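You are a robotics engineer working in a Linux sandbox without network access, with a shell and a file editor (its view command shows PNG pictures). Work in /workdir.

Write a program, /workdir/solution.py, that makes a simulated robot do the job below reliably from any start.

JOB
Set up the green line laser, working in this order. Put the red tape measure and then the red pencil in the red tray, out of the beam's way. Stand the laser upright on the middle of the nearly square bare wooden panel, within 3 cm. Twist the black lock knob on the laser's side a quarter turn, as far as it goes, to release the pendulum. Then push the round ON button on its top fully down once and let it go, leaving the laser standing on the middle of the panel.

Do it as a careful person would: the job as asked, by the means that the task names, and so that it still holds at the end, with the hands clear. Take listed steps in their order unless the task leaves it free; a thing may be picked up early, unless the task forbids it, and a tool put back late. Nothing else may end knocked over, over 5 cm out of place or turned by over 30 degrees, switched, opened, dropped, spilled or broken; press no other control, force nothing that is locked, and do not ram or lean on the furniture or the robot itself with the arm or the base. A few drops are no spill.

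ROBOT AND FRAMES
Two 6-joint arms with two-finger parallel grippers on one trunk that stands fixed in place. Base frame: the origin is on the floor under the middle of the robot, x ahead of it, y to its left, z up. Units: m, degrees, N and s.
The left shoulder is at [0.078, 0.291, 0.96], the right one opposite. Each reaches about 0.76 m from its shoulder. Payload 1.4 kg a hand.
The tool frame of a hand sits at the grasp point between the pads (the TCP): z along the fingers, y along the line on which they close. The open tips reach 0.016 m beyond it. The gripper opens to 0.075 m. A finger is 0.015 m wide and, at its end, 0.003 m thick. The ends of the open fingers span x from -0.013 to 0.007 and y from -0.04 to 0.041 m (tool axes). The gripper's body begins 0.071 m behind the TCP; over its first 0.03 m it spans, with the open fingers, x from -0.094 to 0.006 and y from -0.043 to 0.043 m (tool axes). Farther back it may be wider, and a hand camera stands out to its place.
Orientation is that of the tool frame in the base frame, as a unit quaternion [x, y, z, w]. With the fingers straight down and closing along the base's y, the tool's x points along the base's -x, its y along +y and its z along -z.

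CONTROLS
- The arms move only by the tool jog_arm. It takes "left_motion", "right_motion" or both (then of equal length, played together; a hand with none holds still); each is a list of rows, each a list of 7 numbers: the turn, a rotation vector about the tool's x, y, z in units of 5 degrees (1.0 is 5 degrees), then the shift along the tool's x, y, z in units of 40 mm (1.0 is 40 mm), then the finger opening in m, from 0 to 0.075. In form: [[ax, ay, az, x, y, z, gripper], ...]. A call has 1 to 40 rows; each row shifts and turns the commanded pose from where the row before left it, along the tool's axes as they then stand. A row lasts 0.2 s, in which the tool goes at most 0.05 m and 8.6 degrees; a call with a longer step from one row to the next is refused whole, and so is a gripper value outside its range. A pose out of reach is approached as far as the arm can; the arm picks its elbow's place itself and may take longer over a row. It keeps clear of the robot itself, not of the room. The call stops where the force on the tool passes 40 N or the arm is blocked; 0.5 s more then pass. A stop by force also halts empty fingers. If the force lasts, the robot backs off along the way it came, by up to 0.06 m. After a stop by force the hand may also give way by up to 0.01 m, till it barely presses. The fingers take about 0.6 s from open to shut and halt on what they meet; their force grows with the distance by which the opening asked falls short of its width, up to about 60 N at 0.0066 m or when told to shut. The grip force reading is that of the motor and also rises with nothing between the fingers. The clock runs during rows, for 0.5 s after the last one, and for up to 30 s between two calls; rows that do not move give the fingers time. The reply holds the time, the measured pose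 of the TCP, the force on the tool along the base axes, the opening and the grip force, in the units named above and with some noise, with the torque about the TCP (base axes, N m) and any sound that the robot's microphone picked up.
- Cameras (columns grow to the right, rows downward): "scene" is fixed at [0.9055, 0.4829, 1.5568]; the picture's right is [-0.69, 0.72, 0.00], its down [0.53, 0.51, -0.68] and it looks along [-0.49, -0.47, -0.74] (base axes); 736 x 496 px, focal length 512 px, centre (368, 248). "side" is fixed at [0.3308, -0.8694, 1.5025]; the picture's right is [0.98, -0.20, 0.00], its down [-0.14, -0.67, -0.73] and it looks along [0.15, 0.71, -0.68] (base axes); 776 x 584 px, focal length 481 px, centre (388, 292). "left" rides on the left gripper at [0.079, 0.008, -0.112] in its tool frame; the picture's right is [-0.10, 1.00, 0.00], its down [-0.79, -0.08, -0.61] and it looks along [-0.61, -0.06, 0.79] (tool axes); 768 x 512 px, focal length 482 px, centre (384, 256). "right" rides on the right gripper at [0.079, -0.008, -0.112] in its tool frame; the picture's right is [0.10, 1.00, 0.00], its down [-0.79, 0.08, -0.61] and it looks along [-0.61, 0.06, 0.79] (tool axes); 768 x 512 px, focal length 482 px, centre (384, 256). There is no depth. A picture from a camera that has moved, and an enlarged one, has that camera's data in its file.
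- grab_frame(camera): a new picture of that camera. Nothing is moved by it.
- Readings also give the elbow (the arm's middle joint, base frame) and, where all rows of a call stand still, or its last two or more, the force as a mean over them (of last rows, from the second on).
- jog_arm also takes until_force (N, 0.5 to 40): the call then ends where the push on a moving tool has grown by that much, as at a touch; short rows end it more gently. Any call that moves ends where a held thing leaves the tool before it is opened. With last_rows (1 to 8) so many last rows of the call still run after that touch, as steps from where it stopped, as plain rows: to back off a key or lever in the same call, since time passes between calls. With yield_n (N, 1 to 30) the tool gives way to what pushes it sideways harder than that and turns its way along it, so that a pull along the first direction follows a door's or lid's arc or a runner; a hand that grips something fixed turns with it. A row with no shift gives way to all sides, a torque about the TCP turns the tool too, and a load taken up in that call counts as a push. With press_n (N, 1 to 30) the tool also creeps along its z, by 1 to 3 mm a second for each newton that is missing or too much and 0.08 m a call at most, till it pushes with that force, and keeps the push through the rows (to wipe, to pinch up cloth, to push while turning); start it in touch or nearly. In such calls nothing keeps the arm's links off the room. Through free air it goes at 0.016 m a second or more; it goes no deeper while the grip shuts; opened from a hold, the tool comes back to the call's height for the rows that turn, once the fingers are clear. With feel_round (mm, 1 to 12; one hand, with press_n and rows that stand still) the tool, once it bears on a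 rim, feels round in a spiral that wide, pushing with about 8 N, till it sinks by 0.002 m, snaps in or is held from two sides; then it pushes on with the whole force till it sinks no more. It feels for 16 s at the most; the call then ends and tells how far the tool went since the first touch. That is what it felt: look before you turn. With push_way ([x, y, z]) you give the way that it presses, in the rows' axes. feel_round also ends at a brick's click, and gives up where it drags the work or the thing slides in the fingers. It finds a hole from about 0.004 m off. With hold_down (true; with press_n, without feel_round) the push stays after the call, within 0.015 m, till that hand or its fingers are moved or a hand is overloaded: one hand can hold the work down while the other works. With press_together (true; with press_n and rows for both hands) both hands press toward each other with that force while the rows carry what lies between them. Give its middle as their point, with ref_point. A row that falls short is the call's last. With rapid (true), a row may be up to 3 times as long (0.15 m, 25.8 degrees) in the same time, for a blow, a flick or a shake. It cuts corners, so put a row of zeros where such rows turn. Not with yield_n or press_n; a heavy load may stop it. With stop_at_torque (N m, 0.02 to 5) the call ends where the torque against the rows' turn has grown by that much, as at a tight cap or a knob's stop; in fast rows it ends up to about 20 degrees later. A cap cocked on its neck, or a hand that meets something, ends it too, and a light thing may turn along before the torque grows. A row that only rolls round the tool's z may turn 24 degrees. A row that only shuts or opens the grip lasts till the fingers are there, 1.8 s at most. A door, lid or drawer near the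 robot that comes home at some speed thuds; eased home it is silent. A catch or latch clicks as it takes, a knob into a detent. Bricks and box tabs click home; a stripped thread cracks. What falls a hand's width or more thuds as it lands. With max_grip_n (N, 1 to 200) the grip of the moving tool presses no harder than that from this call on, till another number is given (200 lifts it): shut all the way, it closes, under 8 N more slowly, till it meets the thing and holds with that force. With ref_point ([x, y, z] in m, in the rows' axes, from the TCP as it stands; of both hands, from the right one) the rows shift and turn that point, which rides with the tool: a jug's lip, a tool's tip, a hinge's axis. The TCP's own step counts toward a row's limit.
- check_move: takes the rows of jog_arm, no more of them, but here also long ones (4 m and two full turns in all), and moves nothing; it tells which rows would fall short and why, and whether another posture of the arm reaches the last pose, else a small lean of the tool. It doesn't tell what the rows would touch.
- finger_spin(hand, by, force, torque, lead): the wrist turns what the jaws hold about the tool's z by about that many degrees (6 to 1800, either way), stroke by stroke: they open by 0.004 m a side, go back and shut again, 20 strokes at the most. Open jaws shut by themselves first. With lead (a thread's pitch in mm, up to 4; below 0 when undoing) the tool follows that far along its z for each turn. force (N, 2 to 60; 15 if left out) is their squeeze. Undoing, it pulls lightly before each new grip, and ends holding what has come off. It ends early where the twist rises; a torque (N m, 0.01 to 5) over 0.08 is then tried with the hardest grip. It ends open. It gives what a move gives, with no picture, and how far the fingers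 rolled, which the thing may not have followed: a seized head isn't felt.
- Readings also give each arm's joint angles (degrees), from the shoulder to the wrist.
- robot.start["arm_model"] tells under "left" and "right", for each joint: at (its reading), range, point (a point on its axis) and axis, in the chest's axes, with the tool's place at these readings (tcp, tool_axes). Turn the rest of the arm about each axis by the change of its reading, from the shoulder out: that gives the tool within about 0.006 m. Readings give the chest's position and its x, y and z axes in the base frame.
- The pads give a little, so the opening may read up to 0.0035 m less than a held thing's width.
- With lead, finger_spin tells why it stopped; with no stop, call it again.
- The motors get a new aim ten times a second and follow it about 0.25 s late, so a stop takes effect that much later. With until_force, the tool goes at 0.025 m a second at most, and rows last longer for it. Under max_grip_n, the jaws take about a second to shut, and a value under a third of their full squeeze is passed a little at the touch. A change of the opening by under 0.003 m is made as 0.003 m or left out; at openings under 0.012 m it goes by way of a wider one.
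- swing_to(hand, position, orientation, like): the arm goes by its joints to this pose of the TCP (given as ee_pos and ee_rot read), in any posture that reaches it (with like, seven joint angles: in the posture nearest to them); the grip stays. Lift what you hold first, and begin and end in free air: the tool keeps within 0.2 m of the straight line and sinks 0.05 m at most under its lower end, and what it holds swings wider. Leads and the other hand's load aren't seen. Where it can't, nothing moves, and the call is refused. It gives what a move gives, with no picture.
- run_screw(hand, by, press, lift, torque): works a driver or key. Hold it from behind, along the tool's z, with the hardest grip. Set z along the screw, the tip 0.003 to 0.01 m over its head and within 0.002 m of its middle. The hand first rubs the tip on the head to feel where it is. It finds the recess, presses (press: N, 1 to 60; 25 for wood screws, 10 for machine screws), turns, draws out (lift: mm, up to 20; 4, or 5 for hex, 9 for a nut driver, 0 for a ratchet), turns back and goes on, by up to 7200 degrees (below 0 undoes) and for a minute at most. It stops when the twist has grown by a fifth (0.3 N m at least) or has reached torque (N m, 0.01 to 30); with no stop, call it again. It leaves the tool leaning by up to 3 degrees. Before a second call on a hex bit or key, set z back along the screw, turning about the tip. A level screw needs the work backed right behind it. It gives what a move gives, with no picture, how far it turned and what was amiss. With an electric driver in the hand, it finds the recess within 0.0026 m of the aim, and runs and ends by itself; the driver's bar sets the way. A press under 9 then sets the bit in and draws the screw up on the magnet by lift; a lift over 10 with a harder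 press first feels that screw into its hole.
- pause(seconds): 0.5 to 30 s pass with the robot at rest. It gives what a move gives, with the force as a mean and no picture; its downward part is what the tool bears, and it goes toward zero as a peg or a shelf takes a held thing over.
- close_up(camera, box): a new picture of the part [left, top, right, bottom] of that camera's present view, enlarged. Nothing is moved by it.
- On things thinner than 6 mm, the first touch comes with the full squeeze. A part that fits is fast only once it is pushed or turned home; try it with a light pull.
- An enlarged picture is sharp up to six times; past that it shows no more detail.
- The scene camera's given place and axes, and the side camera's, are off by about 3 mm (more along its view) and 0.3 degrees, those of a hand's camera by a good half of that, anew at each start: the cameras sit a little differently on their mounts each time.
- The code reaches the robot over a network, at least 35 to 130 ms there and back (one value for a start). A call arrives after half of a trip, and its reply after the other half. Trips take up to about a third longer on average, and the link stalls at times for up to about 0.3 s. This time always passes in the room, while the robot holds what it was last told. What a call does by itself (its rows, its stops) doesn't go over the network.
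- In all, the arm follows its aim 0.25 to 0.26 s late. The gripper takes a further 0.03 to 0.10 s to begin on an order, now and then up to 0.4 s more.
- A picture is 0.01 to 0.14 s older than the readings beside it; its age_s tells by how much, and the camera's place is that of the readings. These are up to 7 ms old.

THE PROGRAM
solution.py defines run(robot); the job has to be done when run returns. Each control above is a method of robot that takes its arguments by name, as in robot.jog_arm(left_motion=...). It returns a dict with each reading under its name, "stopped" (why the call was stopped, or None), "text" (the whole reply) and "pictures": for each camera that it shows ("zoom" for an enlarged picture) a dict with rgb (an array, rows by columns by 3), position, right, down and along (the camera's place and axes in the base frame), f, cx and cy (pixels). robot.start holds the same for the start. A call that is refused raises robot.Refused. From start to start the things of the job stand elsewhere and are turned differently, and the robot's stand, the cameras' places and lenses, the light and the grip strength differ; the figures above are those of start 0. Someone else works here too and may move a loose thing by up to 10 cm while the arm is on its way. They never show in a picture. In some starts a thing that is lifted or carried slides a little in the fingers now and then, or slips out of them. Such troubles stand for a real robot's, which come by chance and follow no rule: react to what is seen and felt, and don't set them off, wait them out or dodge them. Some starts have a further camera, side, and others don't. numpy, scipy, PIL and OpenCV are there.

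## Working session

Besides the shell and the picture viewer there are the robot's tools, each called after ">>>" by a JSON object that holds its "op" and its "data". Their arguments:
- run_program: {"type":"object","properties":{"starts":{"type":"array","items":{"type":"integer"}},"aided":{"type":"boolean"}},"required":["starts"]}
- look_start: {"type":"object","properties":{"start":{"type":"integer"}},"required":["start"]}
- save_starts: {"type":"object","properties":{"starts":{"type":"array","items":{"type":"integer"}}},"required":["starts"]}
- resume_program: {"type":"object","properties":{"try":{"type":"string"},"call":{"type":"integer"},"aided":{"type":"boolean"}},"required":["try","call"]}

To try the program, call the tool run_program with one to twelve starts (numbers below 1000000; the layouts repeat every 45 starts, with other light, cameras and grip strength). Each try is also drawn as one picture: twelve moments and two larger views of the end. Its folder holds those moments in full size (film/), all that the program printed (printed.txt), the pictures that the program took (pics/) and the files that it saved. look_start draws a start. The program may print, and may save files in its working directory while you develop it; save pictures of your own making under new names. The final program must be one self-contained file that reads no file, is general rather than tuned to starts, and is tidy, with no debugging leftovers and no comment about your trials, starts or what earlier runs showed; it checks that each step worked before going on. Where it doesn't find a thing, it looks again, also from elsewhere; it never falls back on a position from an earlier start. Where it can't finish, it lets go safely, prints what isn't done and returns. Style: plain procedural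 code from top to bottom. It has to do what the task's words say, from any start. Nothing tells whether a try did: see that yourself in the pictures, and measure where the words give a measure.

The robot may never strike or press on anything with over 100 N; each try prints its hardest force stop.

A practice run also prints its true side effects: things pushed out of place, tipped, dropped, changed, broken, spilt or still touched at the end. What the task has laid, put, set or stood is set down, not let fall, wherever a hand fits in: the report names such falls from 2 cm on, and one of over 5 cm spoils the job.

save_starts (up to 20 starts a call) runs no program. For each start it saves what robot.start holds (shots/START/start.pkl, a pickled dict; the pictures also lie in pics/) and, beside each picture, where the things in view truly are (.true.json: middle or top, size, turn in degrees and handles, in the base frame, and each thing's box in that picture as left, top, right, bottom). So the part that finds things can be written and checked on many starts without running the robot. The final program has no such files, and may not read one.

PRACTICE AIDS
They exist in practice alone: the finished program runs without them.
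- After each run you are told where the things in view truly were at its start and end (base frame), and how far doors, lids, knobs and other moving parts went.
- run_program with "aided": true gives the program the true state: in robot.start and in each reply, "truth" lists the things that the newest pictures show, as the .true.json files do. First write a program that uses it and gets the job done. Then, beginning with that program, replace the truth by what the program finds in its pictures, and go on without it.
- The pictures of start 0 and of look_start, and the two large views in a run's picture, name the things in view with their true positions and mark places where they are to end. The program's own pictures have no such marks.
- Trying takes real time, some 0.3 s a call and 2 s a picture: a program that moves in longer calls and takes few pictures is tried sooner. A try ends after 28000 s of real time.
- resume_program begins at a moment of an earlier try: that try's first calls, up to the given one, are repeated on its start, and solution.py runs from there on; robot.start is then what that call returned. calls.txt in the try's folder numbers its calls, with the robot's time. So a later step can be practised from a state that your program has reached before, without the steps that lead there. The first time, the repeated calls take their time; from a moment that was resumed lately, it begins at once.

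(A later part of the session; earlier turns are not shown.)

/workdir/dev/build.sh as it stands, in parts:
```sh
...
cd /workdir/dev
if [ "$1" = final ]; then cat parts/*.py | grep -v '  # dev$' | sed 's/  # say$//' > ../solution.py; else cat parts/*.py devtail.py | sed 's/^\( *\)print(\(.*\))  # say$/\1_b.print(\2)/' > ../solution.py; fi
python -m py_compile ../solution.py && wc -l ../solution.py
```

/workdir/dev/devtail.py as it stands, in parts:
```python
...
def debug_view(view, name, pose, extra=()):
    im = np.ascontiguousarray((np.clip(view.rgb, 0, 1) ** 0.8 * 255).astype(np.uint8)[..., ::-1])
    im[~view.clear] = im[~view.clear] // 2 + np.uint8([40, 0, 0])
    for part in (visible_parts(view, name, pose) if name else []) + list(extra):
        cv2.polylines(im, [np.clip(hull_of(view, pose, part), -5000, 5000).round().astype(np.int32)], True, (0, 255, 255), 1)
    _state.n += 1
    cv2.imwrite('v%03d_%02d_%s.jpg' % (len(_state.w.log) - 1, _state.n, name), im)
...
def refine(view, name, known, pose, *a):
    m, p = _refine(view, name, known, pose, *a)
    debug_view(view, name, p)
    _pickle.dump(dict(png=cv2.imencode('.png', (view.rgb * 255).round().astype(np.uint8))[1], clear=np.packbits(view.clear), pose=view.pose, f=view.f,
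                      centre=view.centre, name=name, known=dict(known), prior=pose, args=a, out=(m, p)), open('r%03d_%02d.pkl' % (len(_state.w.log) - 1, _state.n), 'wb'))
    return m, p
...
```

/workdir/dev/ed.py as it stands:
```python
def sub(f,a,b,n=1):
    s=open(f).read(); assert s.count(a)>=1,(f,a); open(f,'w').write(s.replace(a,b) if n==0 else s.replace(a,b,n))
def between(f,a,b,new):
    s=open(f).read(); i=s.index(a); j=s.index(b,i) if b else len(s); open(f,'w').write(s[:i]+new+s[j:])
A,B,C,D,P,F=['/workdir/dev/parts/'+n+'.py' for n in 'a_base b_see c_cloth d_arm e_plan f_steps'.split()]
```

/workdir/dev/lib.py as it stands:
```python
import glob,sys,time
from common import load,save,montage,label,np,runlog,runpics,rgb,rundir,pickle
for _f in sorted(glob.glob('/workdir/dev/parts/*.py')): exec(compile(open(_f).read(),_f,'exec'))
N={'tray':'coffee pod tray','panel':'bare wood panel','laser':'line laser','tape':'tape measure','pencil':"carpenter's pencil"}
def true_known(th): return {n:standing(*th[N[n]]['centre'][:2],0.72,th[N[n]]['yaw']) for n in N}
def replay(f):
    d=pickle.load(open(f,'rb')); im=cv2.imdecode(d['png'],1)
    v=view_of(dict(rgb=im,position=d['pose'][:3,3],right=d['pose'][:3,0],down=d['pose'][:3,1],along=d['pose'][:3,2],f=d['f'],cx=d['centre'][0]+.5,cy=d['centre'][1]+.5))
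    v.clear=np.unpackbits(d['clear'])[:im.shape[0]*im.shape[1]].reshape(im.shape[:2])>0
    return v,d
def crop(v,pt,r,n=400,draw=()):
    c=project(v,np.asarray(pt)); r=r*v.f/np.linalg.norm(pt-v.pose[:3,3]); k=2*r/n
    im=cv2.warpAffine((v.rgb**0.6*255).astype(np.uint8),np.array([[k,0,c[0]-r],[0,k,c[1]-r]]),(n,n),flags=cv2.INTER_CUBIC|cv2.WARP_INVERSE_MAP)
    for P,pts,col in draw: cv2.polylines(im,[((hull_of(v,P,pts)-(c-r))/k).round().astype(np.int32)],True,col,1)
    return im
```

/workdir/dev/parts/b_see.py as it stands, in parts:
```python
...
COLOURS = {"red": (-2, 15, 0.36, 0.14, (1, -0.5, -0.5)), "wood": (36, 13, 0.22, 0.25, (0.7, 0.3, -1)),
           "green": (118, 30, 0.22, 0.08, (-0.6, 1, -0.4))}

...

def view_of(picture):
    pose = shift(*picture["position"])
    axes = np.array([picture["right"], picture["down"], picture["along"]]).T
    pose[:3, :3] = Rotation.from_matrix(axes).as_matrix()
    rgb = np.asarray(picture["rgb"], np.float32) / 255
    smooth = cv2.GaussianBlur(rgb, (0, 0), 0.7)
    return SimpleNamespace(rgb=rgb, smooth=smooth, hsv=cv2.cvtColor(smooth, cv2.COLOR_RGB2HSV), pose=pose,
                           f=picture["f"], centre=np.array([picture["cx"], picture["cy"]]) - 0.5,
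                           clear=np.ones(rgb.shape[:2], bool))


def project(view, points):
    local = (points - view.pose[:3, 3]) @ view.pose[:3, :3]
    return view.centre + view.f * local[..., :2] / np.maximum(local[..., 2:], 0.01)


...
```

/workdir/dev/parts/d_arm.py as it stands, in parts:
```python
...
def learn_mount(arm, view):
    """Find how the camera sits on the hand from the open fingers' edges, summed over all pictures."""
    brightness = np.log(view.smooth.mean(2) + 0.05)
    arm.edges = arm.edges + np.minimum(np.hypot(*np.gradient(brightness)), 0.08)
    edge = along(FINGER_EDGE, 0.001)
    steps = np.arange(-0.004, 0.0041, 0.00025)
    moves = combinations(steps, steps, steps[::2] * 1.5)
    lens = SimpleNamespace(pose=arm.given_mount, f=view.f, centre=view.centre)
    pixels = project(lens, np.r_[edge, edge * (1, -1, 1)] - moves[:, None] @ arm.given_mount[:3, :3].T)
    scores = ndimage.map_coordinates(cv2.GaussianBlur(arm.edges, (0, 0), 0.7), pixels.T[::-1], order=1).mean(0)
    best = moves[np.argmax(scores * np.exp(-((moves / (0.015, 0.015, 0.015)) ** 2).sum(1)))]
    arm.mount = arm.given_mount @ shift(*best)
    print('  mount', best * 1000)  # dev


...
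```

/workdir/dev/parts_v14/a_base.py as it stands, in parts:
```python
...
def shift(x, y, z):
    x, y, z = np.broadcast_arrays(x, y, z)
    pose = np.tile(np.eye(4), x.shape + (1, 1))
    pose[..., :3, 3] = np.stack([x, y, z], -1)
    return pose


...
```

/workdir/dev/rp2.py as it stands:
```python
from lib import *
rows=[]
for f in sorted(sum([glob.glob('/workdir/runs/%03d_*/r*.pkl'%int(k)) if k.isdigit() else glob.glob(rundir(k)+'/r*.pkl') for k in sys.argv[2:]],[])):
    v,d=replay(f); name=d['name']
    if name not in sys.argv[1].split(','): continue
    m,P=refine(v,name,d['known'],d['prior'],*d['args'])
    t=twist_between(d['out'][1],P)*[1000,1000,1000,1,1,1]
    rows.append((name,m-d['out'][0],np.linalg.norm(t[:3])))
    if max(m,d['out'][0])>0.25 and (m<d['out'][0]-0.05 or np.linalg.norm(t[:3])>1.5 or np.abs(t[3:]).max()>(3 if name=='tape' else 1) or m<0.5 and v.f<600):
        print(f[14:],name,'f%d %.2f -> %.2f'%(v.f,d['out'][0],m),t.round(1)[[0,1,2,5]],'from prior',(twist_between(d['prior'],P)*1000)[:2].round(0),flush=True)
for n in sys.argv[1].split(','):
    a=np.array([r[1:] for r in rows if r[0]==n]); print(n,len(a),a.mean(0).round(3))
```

```bash
cd /workdir/dev && export OMP_NUM_THREADS=1; python - <<'E'
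from ed import *
between(B,'def view_of','def project','''def balanced(rgb):
    """The picture without the camera's colour cast, which shows in its nearly grey pixels."""
    brightest = rgb.max(2)
    grey = rgb[(rgb.min(2) > 0.78 * brightest) & (brightest > 0.12) & (brightest < 0.95)]
    cast = grey.mean(0) / grey.mean() if len(grey) else np.ones(3, np.float32)
    return rgb / np.clip(cast, 0.92, 1.08)


def view_of(picture):
    pose = shift(*picture["position"])
    axes = np.array([picture["right"], picture["down"], picture["along"]]).T
    pose[:3, :3] = Rotation.from_matrix(axes).as_matrix()
    rgb = balanced(cv2.GaussianBlur(np.asarray(picture["rgb"], np.float32) / 255, (0, 0), 0.7))
    view = SimpleNamespace(rgb=rgb, hsv=cv2.cvtColor(rgb, cv2.COLOR_RGB2HSV), pose=pose, f=picture["f"],
                           centre=np.array([picture["cx"], picture["cy"]]) - 0.5, clear=np.ones(rgb.shape[:2], bool))
    view.raw = np.asarray(picture["rgb"], np.float32) / 255  # dev
    return view


''')
for f in (B,C,D):
    sub(f,'view.smooth','view.rgb',0)
sub(B,'"green": (118, 30,','"green": (117, 35,')
sub('devtail.py','(view.rgb * 255).round()','(view.raw * 255).round()')
E
(python rp2.py pencil,tray,panel,tape 15 > o1.txt &  python rp2.py laser 15 14_110 14_97 > o2.txt; wait); cat o1.txt o2.txt | cut -c1-120
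```

```text
015_start117/r006_02.pkl panel f2384 0.91 -> 0.87 [ 1.3  1.  -1.5  0. ] from prior [2. 2.]
015_start117/r014_06.pkl pencil f2384 0.98 -> 0.90 [-0.1 -0.1  0.   0.1] from prior [-3. -2.]
015_start117/r016_09.pkl panel f473 0.94 -> 0.95 [ 1.3  1.  -1.4  0.1] from prior [3. 2.]
015_start135/r004_01.pkl tray f1190 1.00 -> 1.00 [0.8 0.2 1.6 0. ] from prior [1. 0.]
015_start135/r014_07.pkl tray f644 0.99 -> 0.98 [ 0.1 -0.8  2.  -0. ] from prior [3. 3.]
015_start135/r014_08.pkl panel f614 1.00 -> 0.99 [ 1.  -0.6  1.8 -0. ] from prior [ 2. -0.]
015_start135/r014_09.pkl panel f644 0.98 -> 1.00 [ 0.1 -3.4  3.9 -0. ] from prior [ 2. -2.]
015_start135/r087_28.pkl tray f1199 0.86 -> 0.86 [0.7 0.3 1.5 0.1] from prior [4. 1.]
015_start135/r158_45.pkl panel f1814 0.79 -> 0.79 [ 0.6 -0.5  1.3  0. ] from prior [ 5. -3.]
015_start135/r181_51.pkl panel f1814 0.79 -> 0.79 [ 0.7 -0.4  1.3 -0. ] from prior [ 5. -3.]
015_start135/r206_57.pkl panel f1814 0.79 -> 0.79 [ 0.6 -0.5  1.3  0. ] from prior [ 5. -3.]
015_start136/r016_08.pkl tray f590 0.95 -> 0.95 [ 1.7  2.6  1.9 -0.1] from prior [-1.  5.]
015_start136/r016_09.pkl panel f546 0.99 -> 0.99 [ 0.5 -1.9  1.5 -0. ] from prior [-6. -7.]
015_start136/r016_10.pkl panel f590 0.93 -> 0.92 [2.3 2.2 2.9 0. ] from prior [-1. -1.]
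015_start137/r016_08.pkl tray f802 0.89 -> 0.83 [-1.3 -1.  -1.7 -0. ] from prior [2. 2.]
015_start137/r016_10.pkl panel f802 1.00 -> 1.00 [-1.5 -0.2 -1.8 -0. ] from prior [6. 3.]
015_start145/r014_06.pkl tray f452 1.00 -> 1.00 [ 0.2  2.   1.3 -0. ] from prior [ 0. -4.]
015_start145/r014_07.pkl tray f504 0.87 -> 0.87 [ 0.1 -0.8  1.8  0. ] from prior [-1.  8.]
015_start145/r014_08.pkl panel f452 0.98 -> 0.99 [ 0.3  1.   1.4 -0.1] from prior [-0. -1.]
015_start145/r014_09.pkl panel f504 1.00 -> 1.00 [ 0.3 -4.1  3.1  0.1] from prior [-4.  3.]
015_start145/r014_15.pkl pencil f504 0.95 -> 0.93 [ 0.3 -1.1  0.  -1.1] from prior [-3.  7.]
015_start145/r068_24.pkl pencil f2267 0.96 -> 0.96 [-1.6  0.3  0.  -0.6] from prior [-1.  0.]
015_start146/r052_21.pkl tape f481 1.00 -> 0.94 [-0.2  0.1  0.  -0.6] from prior [-5.  1.]
015_start146/r156_50.pkl panel f1845 0.92 -> 0.91 [0.5 0.7 1.6 0. ] from prior [1. 3.]
015_start96/r016_08.pkl tray f502 1.00 -> 1.00 [ 0.1 -2.  -1.2 -0. ] from prior [8. 5.]
015_start96/r016_10.pkl panel f502 0.80 -> 0.99 [ 0.6 -5.  -3.1  0.2] from prior [ 8. -5.]
015_start96/r048_19.pkl tape f481 1.00 -> 1.00 [ 2.2  0.3 -1.4 -0.5] from prior [-6. -1.]
015_start96/r051_20.pkl tape f481 0.88 -> 0.89 [ 6.2  0.4 -3.  -3.2] from prior [-7. -1.]
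015_start96/r054_21.pkl tape f481 0.55 -> 0.96 [-33.4  -9.1   9.5   8.8] from prior [-11.  -3.]
015_start96/r069_23.pkl tape f481 1.00 -> 0.68 [ 2.2  0.3 -1.7 -0.2] from prior [-5. -0.]
015_start99/r014_06.pkl tray f422 0.99 -> 1.00 [-0.5 -1.9 -1.9 -0. ] from prior [-1. -4.]
015_start99/r040_16.pkl tray f1903 0.77 -> 0.70 [-0.2 -0.8 -0.6 -0. ] from prior [-1. -4.]
015_start99/r157_48.pkl panel f1627 0.26 -> 0.49 [-58.4   6.2  -1.1  -0.3] from prior [-58.   8.]
pencil 63 [-0.001  0.241]
tray 63 [-0.002  0.831]
panel 73 [0.007 1.801]
tape 68 [0.001 0.942]
014_start110/r106_22.pkl laser f481 0.88 -> 0.92 [ 1.  -1.2 -0.5 -2.5] from prior [3. 1.]
015_start117/r016_12.pkl laser f761 0.86 -> 0.80 [ 0.1 -0.1  0.2  0.1] from prior [-1.  2.]
015_start135/r014_10.pkl laser f614 0.90 -> 0.84 [-0.2  0.2 -0.  -0.3] from prior [-2.  2.]
015_start135/r112_34.pkl laser f481 0.91 -> 0.80 [ 4.4 -1.6  1.5  0.7] from prior [-0. -0.]
015_start135/r135_40.pkl laser f481 0.95 -> 0.95 [ 0.4  1.7 -0.3 -0.3] from prior [ 0. -0.]
015_start135/r204_56.pkl laser f481 0.67 -> 0.70 [-2.5  2.9  3.5  0.2] from prior [-1. -1.]
015_start136/r107_34.pkl laser f481 0.94 -> 0.89 [-0.   0.   0.2  0.1] from prior [-0.  0.]
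015_start137/r158_50.pkl laser f481 0.77 -> 0.72 [ 0.  -0.2  0.4  0.1] from prior [-14.   5.]
015_start137/r192_60.pkl laser f481 0.33 -> 0.33 [ 0.  -0.  -0.1 -0. ] from prior [12. -1.]
015_start145/r109_34.pkl laser f481 0.74 -> 0.65 [-0.  -0.1  0.  -0.2] from prior [-0. -0.]
015_start145/r145_42.pkl laser f481 0.86 -> 0.79 [-0.1  0.8  0.   0.9] from prior [-4.  1.]
015_start146/r129_40.pkl laser f481 0.33 -> 0.51 [0.7 5.5 0.2 6. ] from prior [-3. -0.]
015_start146/r135_43.pkl laser f481 0.41 -> 0.63 [1.  3.1 0.  4.1] from prior [-2. -1.]
015_start146/r138_44.pkl laser f481 0.42 -> 0.57 [-0.1 -1.2  0.  -1.2] from prior [-1. -1.]
015_start146/r152_49.pkl laser f481 0.32 -> 0.62 [1.  8.4 0.9 8.9] from prior [ 1. -0.]
015_start146/r163_53.pkl laser f481 0.61 -> 0.89 [-0.3 -1.5  0.  -2.4] from prior [ 1. -0.]
015_start146/r166_54.pkl laser f481 0.61 -> 0.91 [ 0.3 -1.7  0.  -2.1] from prior [-0. -1.]
015_start146/r177_55.pkl laser f481 0.66 -> 0.92 [ 0.4 -1.2 -0.  -1.4] from prior [ 0. -3.]
015_start99/r130_40.pkl laser f481 0.90 -> 0.98 [-2.8 -0.1 -2.   2.5] from prior [0. 1.]
laser 217 [0.026 0.486]
```

```bash
cd /workdir/dev; wc -l parts/*; cat parts/a_base.py parts/b_see.py
```

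```text
   89 parts/a_base.py
  324 parts/b_see.py
   87 parts/c_cloth.py
  247 parts/d_arm.py
  192 parts/e_plan.py
  483 parts/f_steps.py
 1422 total
"""Set up the line laser: clear the tape measure and the pencil into the tray, stand the laser
on the panel, free its pendulum and switch it on.

Things are found by fitting their shapes to colour outlines in the pictures. The hands' readings
are corrected by matching the bench cloth's pattern between the hand cameras and the scene camera.
Poses are 4 x 4 matrices in the base frame; a thing's origin is the middle of its foot.
Lengths are in metres, angles in degrees.
"""
from itertools import product
from types import SimpleNamespace

import cv2
import numpy as np
from scipy import ndimage
from scipy.optimize import least_squares
from scipy.spatial import cKDTree
from scipy.spatial.transform import Rotation

HANDS = ("left", "right")
BENCH_Z = 0.72
PANEL_HEIGHT = 0.018
TRAY_FLOOR = 0.004


class GiveUp(Exception):
    """A step cannot be finished."""


# ---------------------------------------------------------------- poses

def shift(x, y, z):
    x, y, z = np.broadcast_arrays(x, y, z)
    pose = np.tile(np.eye(4), x.shape + (1, 1))
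    pose[..., :3, 3] = np.stack([x, y, z], -1)
    return pose


def turn(axis, degrees):
    angle = np.radians(degrees)
    i, j = {"x": (1, 2), "y": (2, 0), "z": (0, 1)}[axis]
    pose = np.tile(np.eye(4), np.shape(angle) + (1, 1))
    pose[..., i, i] = pose[..., j, j] = np.cos(angle)
    pose[..., j, i] = np.sin(angle)
    pose[..., i, j] = -np.sin(angle)
    return pose


def standing(x, y, z, yaw):
    return shift(x, y, z) @ turn("z", yaw)


def nudged(pose, twist):
    """The pose shifted by twist[:3] and turned about its own origin by twist[3:], in base axes."""
    moved = pose.copy()
    moved[:3, 3] += twist[:3]
    moved[:3, :3] = cv2.Rodrigues(np.radians(twist[3:]))[0] @ pose[:3, :3]
    return moved


def twist_between(start, end):
    rotation = Rotation.from_matrix(end[:3, :3] @ start[:3, :3].T)
    return np.r_[end[:3, 3] - start[:3, 3], rotation.as_rotvec(degrees=True)]


def placed(pose, points):
    return np.asarray(points) @ np.swapaxes(pose[..., :3, :3], -1, -2) + pose[..., None, :3, 3]


def yaw_of(pose):
    return np.degrees(np.arctan2(pose[..., 1, 0], pose[..., 0, 0]))


def tilt_of(pose):
    return np.degrees(np.arccos(np.clip(pose[2, 2], -1, 1)))


def first_of(entry):
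    return entry[0]


def wrapped(degrees):
    return (degrees + 180) % 360 - 180


def apart(first, second):
    """Level distance between two poses."""
    return np.linalg.norm(first[..., :2, 3] - second[..., :2, 3], axis=-1)


# ---------------------------------------------------------------- the things' shapes

def combinations(*values):
    return np.array(list(product(*values)))


def discs(x, y, zs, radius):
    angles = np.radians(np.arange(0, 360, 15))
    return np.array([[x + radius * np.cos(a), y + radius * np.sin(a), z] for z in zs for a in angles])


def rounded_box(half_x, half_y, levels, radius):
    """levels: (height, inset) pairs."""
    angles = np.radians(np.arange(0, 91, 22.5))
    return np.array([[sx * (half_x - radius + (radius - inset) * np.cos(a)),
                      sy * (half_y - radius + (radius - inset) * np.sin(a)), z]
                     for z, inset in levels for a in angles for sx in (1, -1) for sy in (1, -1)])


LASER_LEVELS = [(0.018, 0.0), (0.0873, 0.0), (0.0921, 0.001), (0.0961, 0.0037), (0.0988, 0.0077), (0.0998, 0.0124)]
LASER_MARKS = [
    (discs(0, 0.015, (0.0998, 0.105), 0.0096), (0, 0, 1)),
    (discs(0.012, -0.02, (0.1003,), 0.005), (0, 0, 1)),
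    (discs(-0.012, -0.02, (0.1003,), 0.005), (0, 0, 1)),
    (combinations((-0.0286, 0.0286), (-0.0451,), (0.0293, 0.0866)), (0, -1, 0)),
    (combinations((-0.0197, 0.0197), (0.045, 0.046), (0.0403, 0.0842)), (0, 1, 0)),
    (combinations((0.035,), (-0.0247, 0.0247), (0.046, 0.0736)), (1, 0, 0)),
]
KNOB = shift(0, -0.058, 0.058)
LOCKED, FREE = -45, 45
BUTTON = shift(0, 0.015, 0.105)
LETTERING_SKEW = -3.5
# For each thing: its colour, the convex part that has this colour, marks of other colours on it
# with the way they face, its half extents and height, and the turn after which it looks the same.
THINGS = {
    "tray": SimpleNamespace(colour="red", body=rounded_box(0.125, 0.1, [(0, 0), (0.0465, 0)], 0.0085),
                            marks=[], size=(0.125, 0.1, 0.05), period=180),
    "panel": SimpleNamespace(colour="wood", body=combinations((-0.0894, 0.0894), (-0.0994, 0.0994), (0, 0.0165)),
                             marks=[], size=(0.09, 0.1, PANEL_HEIGHT), period=180),
    "laser": SimpleNamespace(colour="green", body=rounded_box(0.0349, 0.0448, LASER_LEVELS, 0.0125),
                             marks=LASER_MARKS, size=(0.037, 0.047, 0.106), period=360),
    "tape": SimpleNamespace(colour="red", body=discs(0, 0, (0.035,), 0.0238),
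                            marks=[], size=(0.035, 0.035, 0.035), period=20),
    "pencil": SimpleNamespace(colour="red", body=combinations((-0.0775, 0.0775), (-0.0058, 0.0058), (0.0005, 0.007)),
                              marks=[], size=(0.095, 0.006, 0.008), period=180),
}
# Hue, its spread, least saturation, least value, and the mix of r, g and b that measures the colour.
COLOURS = {"red": (-2, 15, 0.36, 0.14, (1, -0.5, -0.5)), "wood": (36, 13, 0.22, 0.25, (0.7, 0.3, -1)),
           "green": (117, 35, 0.22, 0.08, (-0.6, 1, -0.4))}


# ---------------------------------------------------------------- finding things in pictures

def balanced(rgb):
    """The picture without the camera's colour cast, which shows in its nearly grey pixels."""
    brightest = rgb.max(2)
    grey = rgb[(rgb.min(2) > 0.78 * brightest) & (brightest > 0.12) & (brightest < 0.95)]
    cast = grey.mean(0) / grey.mean() if len(grey) else np.ones(3, np.float32)
    return rgb / np.clip(cast, 0.92, 1.08)


def view_of(picture):
    pose = shift(*picture["position"])
    axes = np.array([picture["right"], picture["down"], picture["along"]]).T
    pose[:3, :3] = Rotation.from_matrix(axes).as_matrix()
    rgb = balanced(cv2.GaussianBlur(np.asarray(picture["rgb"], np.float32) / 255, (0, 0), 0.7))
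    view = SimpleNamespace(rgb=rgb, hsv=cv2.cvtColor(rgb, cv2.COLOR_RGB2HSV), pose=pose, f=picture["f"],
                           centre=np.array([picture["cx"], picture["cy"]]) - 0.5, clear=np.ones(rgb.shape[:2], bool))
    view.raw = np.asarray(picture["rgb"], np.float32) / 255  # dev
    return view


def project(view, points):
    local = (points - view.pose[:3, 3]) @ view.pose[:3, :3]
    return view.centre + view.f * local[..., :2] / np.maximum(local[..., 2:], 0.01)


def on_level(view, pixels, z):
    """Where the rays through these pixels meet the level z."""
    flat = (np.asarray(pixels, float) - view.centre) / view.f
    rays = np.concatenate([flat, np.ones_like(flat[..., :1])], -1) @ view.pose[:3, :3].T
    return view.pose[:3, 3] + rays * (z - view.pose[2, 3]) / np.minimum(rays[..., 2:], -1e-3)


def pixel_size(view, pose):
    return np.linalg.norm(pose[:3, 3] - view.pose[:3, 3]) / view.f


def colour_mask(view, colour, around=None, area=0):
    """Pixels of this colour, cut where it has faded to half, whether into dark or into light.

    Where an area of it is expected in the mask around, it may be as pale as glare has made it there.
    """
    hue, saturation, value = np.moveaxis(view.hsv, -1, 0)
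    middle, spread, least_saturation, least_value, mix = COLOURS[colour]
    tinted = (np.abs(wrapped(hue - middle)) < spread) & (value > least_value)
    if area:
        typical = np.sort((saturation * tinted)[around])[-int(0.6 * area) - 1]
        least_saturation = np.where(around, np.clip(0.6 * typical, 0.12, least_saturation), least_saturation)
    strength = view.rgb @ np.float32(mix)
    nearby = cv2.dilate(strength * (tinted & (saturation > least_saturation)), np.ones((5, 5)))
    return (nearby > 0) & (strength > nearby / 2)


def hull_of(view, pose, points):
    return cv2.convexHull(project(view, placed(pose, points)).astype(np.float32))[:, 0]


def filled(view, pose, points, margin=0):
    """Mask of the pixels that a convex shape covers."""
    mask = np.zeros(view.rgb.shape[:2], np.uint8)
    outline = np.round(np.clip(hull_of(view, pose, points), -1e4, 1e4)).astype(np.int32)
    cv2.fillConvexPoly(mask, outline, 1)
    if margin:
        cv2.polylines(mask, [outline], True, 1, 2 * int(margin) + 1)
    return mask > 0


def in_sight(view, pixels):
    """Which of these pixels lie in the picture and aren't hidden by the hand."""
    return ndimage.map_coordinates(view.clear, pixels.T[::-1], order=0)


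def outline_points(view, mask, pose):
    """Points on the mask's outline, where it runs smoothly, each with its outward normal."""
    rows, columns = np.nonzero(mask[:, 1:] != mask[:, :-1])
    across = np.c_[columns + 0.5, rows]
    rows, columns = np.nonzero(mask[1:] != mask[:-1])
    points = np.r_[across, np.c_[columns, rows + 0.5]]
    down, right = np.gradient(cv2.GaussianBlur(np.float32(~mask), (0, 0), 0.7))
    blur = max(0.0012 / pixel_size(view, pose), 0.7)
    right, down, size = (ndimage.map_coordinates(cv2.GaussianBlur(layer, (0, 0), blur), points.T[::-1], order=1)
                         for layer in (right, down, np.hypot(right, down)))
    length = np.hypot(right, down) + 1e-9
    return np.c_[points, right / length, down / length][in_sight(view, points) & (length > 0.85 * size)]


def along(corner_points, spacing):
    """Evenly spaced points on the line through these corners."""
    lengths = np.r_[0, np.cumsum(np.linalg.norm(np.diff(corner_points, axis=0), axis=1))]
    marks = np.arange(0, lengths[-1] + 1e-9, spacing)
    return np.array([np.interp(marks, lengths, column) for column in np.transpose(corner_points)]).T


def visible_parts(view, name, pose):
    eye = placed(np.linalg.inv(pose), [view.pose[:3, 3]])[0]
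    facing = [points for points, normal in THINGS[name].marks
              if (eye - points[0]) @ normal > 0.15 * np.linalg.norm(eye)]
    return [THINGS[name].body] + facing


def outline_gaps(view, parts, pose, points):
    """Signed distance in pixels from each point to the nearest outline that faces its way."""
    gaps = []
    for part in parts:
        hull = hull_of(view, pose, part).astype(float)
        sides = np.roll(hull, -1, 0) - hull
        normals = sides[:, ::-1] * (1, -1) / (np.linalg.norm(sides, axis=1, keepdims=True) + 1e-9)
        beyond = points[:, :2] @ normals.T - (hull * normals).sum(1)
        facing = points[:, 2:] @ normals.T * (1 if part is parts[0] else -1) > 0.5
        gap = np.where(facing, beyond, -1000).max(1)
        gaps.append(np.where(beyond.max(1) > np.maximum(gap, 0), 1000, gap))
    gaps = np.array(gaps)
    return gaps[np.abs(gaps).argmin(0), np.arange(len(points))]


def fit_outline(view, name, pose, points, freedom, widths=(0.006, 0.002, 0.0006)):
    """Move the pose till the thing's outlines lie on the points; freedom is its spread on six axes."""
    points = points[::len(points) // 350 + 1]
    parts = visible_parts(view, name, pose)
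    freedom = np.asarray(freedom, float)
    spread = np.diag(freedom)[freedom > 0]

    def residuals(steps, width):
        gaps = outline_gaps(view, parts, nudged(pose, (steps - 1) @ spread), points) / width
        return np.r_[gaps / np.sqrt(1 + gaps ** 2), steps - 1]

    steps = np.ones(len(spread))
    for width in widths:
        pixels = max(width / pixel_size(view, pose), 1.0)
        steps = least_squares(residuals, steps, args=(pixels,), diff_step=1e-3, max_nfev=15, xtol=1e-3).x
    return nudged(pose, (steps - 1) @ spread)


def match_of(view, name, pose, mask, points):
    """0 to 1: how much of the thing's outline is seen, less any colour that spills over it."""
    parts = visible_parts(view, name, pose)
    slack = max(max(0.0012, 0.018 * THINGS[name].size[1]) / pixel_size(view, pose), 1.3)
    hulls = [np.clip(hull_of(view, pose, part), -2000, 3000) for part in parts]
    expected = np.concatenate([along(np.r_[hull, hull[:1]], 2) for hull in hulls])
    shown = expected[in_sight(view, expected)]
    seen = (cKDTree(points[:, :2]).query(shown)[0] < slack).sum() / max(len(shown), min(len(expected) / 2, 120))
    covered = filled(view, pose, parts[0], slack) & mask
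    labels = cv2.connectedComponents(mask.astype(np.uint8))[1]
    touched = np.isin(labels, np.unique(labels[covered]))
    return seen if THINGS[name].marks else seen * (covered.sum() / max(touched.sum(), 1)) ** 2


def outside_tray(view, name, known):
    """Where a thing can be told by its colour, which the tray may share."""
    if name == "pencil" and "tray" in known:
        return ~filled(view, known["tray"], THINGS["tray"].body, 1 + 0.003 / pixel_size(view, known["tray"]))
    return np.ones_like(view.clear)


def lies_over(known, name, x, y):
    """Whether this place is within the outline of the tray or of the panel."""
    return name in known and (np.abs(placed(np.linalg.inv(known[name]), [[x, y, 0]])[0, :2])
                              < THINGS[name].size[:2]).all()


def support_z(known, name, x, y):
    """Height of what a thing stands on at this place."""
    for support, height in (("panel", PANEL_HEIGHT), ("tray", TRAY_FLOOR)):
        if name not in ("panel", "tray") and lies_over(known, support, x, y):
            return BENCH_Z + height
    return BENCH_Z


def resting(known, name, pose):
    return standing(*pose[:2, 3], support_z(known, name, *pose[:2, 3]), yaw_of(pose))


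def brightness_at(view, points):
    return ndimage.map_coordinates(view.rgb.mean(2), project(view, points).T[::-1], order=1)


def lettering_yaw(view, pose):
    """The tape measure's turn, from the way that the lettering runs on its red disc."""
    steps = np.arange(-0.019, 0.0191, 0.0005)
    points = combinations(steps, steps, (0.035,))
    patch = cv2.GaussianBlur(brightness_at(view, placed(pose, points)).reshape(len(steps), -1), (0, 0), 1)
    edges = np.hypot(*np.gradient(patch)).ravel() * (np.hypot(*points.T[:2]) < 0.018)
    spots = points[edges >= 0.4 * edges.max(), :2]
    spots -= spots.mean(0)
    x, y = np.linalg.eigh(spots.T @ spots)[1][:, 1]
    return yaw_of(pose) + wrapped(2 * (np.degrees(np.arctan2(y, x)) - LETTERING_SKEW)) / 2


def refine(view, name, known, pose, freedom=(0.02, 0.02, 0, 0, 0, 10)):
    """Fit the thing close to where it is expected: (match, pose)."""
    allowed = outside_tray(view, name, known)
    around = filled(view, pose, THINGS[name].body, 0.012 / pixel_size(view, pose)) & allowed
    area = (filled(view, pose, THINGS[name].body) & allowed & view.clear).sum()
    mask = colour_mask(view, THINGS[name].colour, around, area) & allowed
    count, labels = cv2.connectedComponents(mask.astype(np.uint8))
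    near = np.bincount(labels[mask & around], minlength=count)
    likely = near > 0.03 * area
    if name == "tape":
        likely &= np.bincount(labels.ravel()) < 2 * area
    mask = likely[labels]
    points = outline_points(view, mask if THINGS[name].marks else ndimage.binary_fill_holes(mask), pose)
    if len(points) < 20:
        return 0.0, pose
    fits = [fit_outline(view, name, pose, points, freedom, widths + (0.002, 0.0006)) for widths in ((), (0.015, 0.005))]
    match, pose = max(((match_of(view, name, fit, mask, points), fit) for fit in fits), key=first_of)
    return match, standing(*pose[:3, 3], lettering_yaw(view, pose)) if name == "tape" else pose


def search(view, name, known):
    """Fit the thing to each likely patch of its colour: a list of (match, pose), best first."""
    thing = THINGS[name]
    middle_z = (thing.body[:, 2].min() + thing.body[:, 2].max()) / 2
    mask = colour_mask(view, thing.colour) & outside_tray(view, name, known)
    _, labels, stats, middles = cv2.connectedComponentsWithStats(mask.astype(np.uint8))
    found = []
    for label in np.argsort(-stats[1:, cv2.CC_STAT_AREA])[:25] + 1:
        x, y, _ = on_level(view, middles[label], BENCH_Z + middle_z)
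        z = support_z(known, name, x, y)
        x, y, _ = on_level(view, middles[label], z + middle_z)
        if x < -0.15 or np.hypot(x, y) > 0.98:
            continue
        guesses = standing(x, y, z, np.arange(0, thing.period, 20))
        areas = [cv2.contourArea(hull_of(view, guess, thing.body)) for guess in guesses]
        if not 0.25 * min(areas) < stats[label, cv2.CC_STAT_AREA] < 1.6 * max(areas):
            continue
        blob = labels == label
        points = outline_points(view, blob if thing.marks else ndimage.binary_fill_holes(blob), guesses[0])
        if len(points) < 20:
            continue
        rough = [fit_outline(view, name, guess, points[::len(points) // 120 + 1], (0.05, 0.05, 0, 0, 0, 30),
                             (0.015, 0.004)) for guess in guesses]
        rough.sort(key=lambda pose: -match_of(view, name, pose, blob, points))
        fine = [fit_outline(view, name, pose, points, (0.02, 0.02, 0.002, 0, 0, 10)) for pose in rough[:3]]
        found.append(max(((match_of(view, name, pose, blob, points), pose) for pose in fine), key=first_of))
    return sorted(found, key=first_of, reverse=True)


def ridge_in_tray(view, tray):
    """How clearly a ridge like the pencil shows on the tray's floor, where its colour doesn't set it off."""
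    floor, rim = (filled(view, tray, rounded_box(0.116, 0.091, [(z, 0)], 0.01)) for z in (TRAY_FLOOR, 0.05))
    usable = ndimage.binary_erosion(floor & rim & view.clear & (view.hsv[..., 1] > 0.3), iterations=2)
    steps = np.arange(-0.13, 0.13, 0.001)
    points = placed(tray, combinations(steps, steps, (TRAY_FLOOR + 0.007,)))
    patch = np.log(brightness_at(view, points) + 0.03).reshape(len(steps), -1)
    usable = ndimage.map_coordinates(usable, project(view, points).T[::-1], order=0).reshape(patch.shape)
    scores = []
    for angle in np.arange(0, 180, 1.5):
        warp = cv2.getRotationMatrix2D((len(steps) / 2,) * 2, angle, 1)
        turned, valid = (cv2.warpAffine(np.float32(layer), warp, patch.shape) for layer in (patch, usable))
        slopes = cv2.blur(np.clip(np.gradient(turned, axis=1), -0.04, 0.04) * (valid > 0.99), (1, 80)) / 0.04
        rise, fall = (ndimage.maximum_filter1d(sign * slopes, 5) for sign in (1, -1))
        scores.append(np.minimum(rise[:, :-11], fall[:, 11:]).max())
    print('ridge', max(scores))  # dev
    return max(scores)


def fin_angle(view, laser):
    """The turn of the knob's fin from upright, by the way that most edges on it run."""
    steps = np.linspace(-0.01, 0.01, 81)
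    points = combinations(steps, (-0.007,), steps)
    along_x, along_z = np.gradient(brightness_at(view, placed(laser @ KNOB, points)).reshape(81, 81))
    strength = np.hypot(along_x, along_z) * (np.hypot(steps[:, None], steps) < 0.008)
    angles = np.arange(-90, 90)
    skew = np.arctan2(-along_z, along_x)[..., None] - np.radians(angles)
    return angles[(strength[..., None] * np.cos(skew) ** 60).sum((0, 1)).argmax()]


def lamp_is_lit(view, laser):
    """Whether the power lamp is much brighter than the dark lamp beside it."""
    lamp, other = (np.median(brightness_at(view, placed(laser, discs(x, -0.02, (0.1003,), 0.0015))))
                   for x in (-0.012, 0.012))
    print('lamp', round(lamp, 2), round(other, 2))  # dev
    return lamp > 1.5 * other
```

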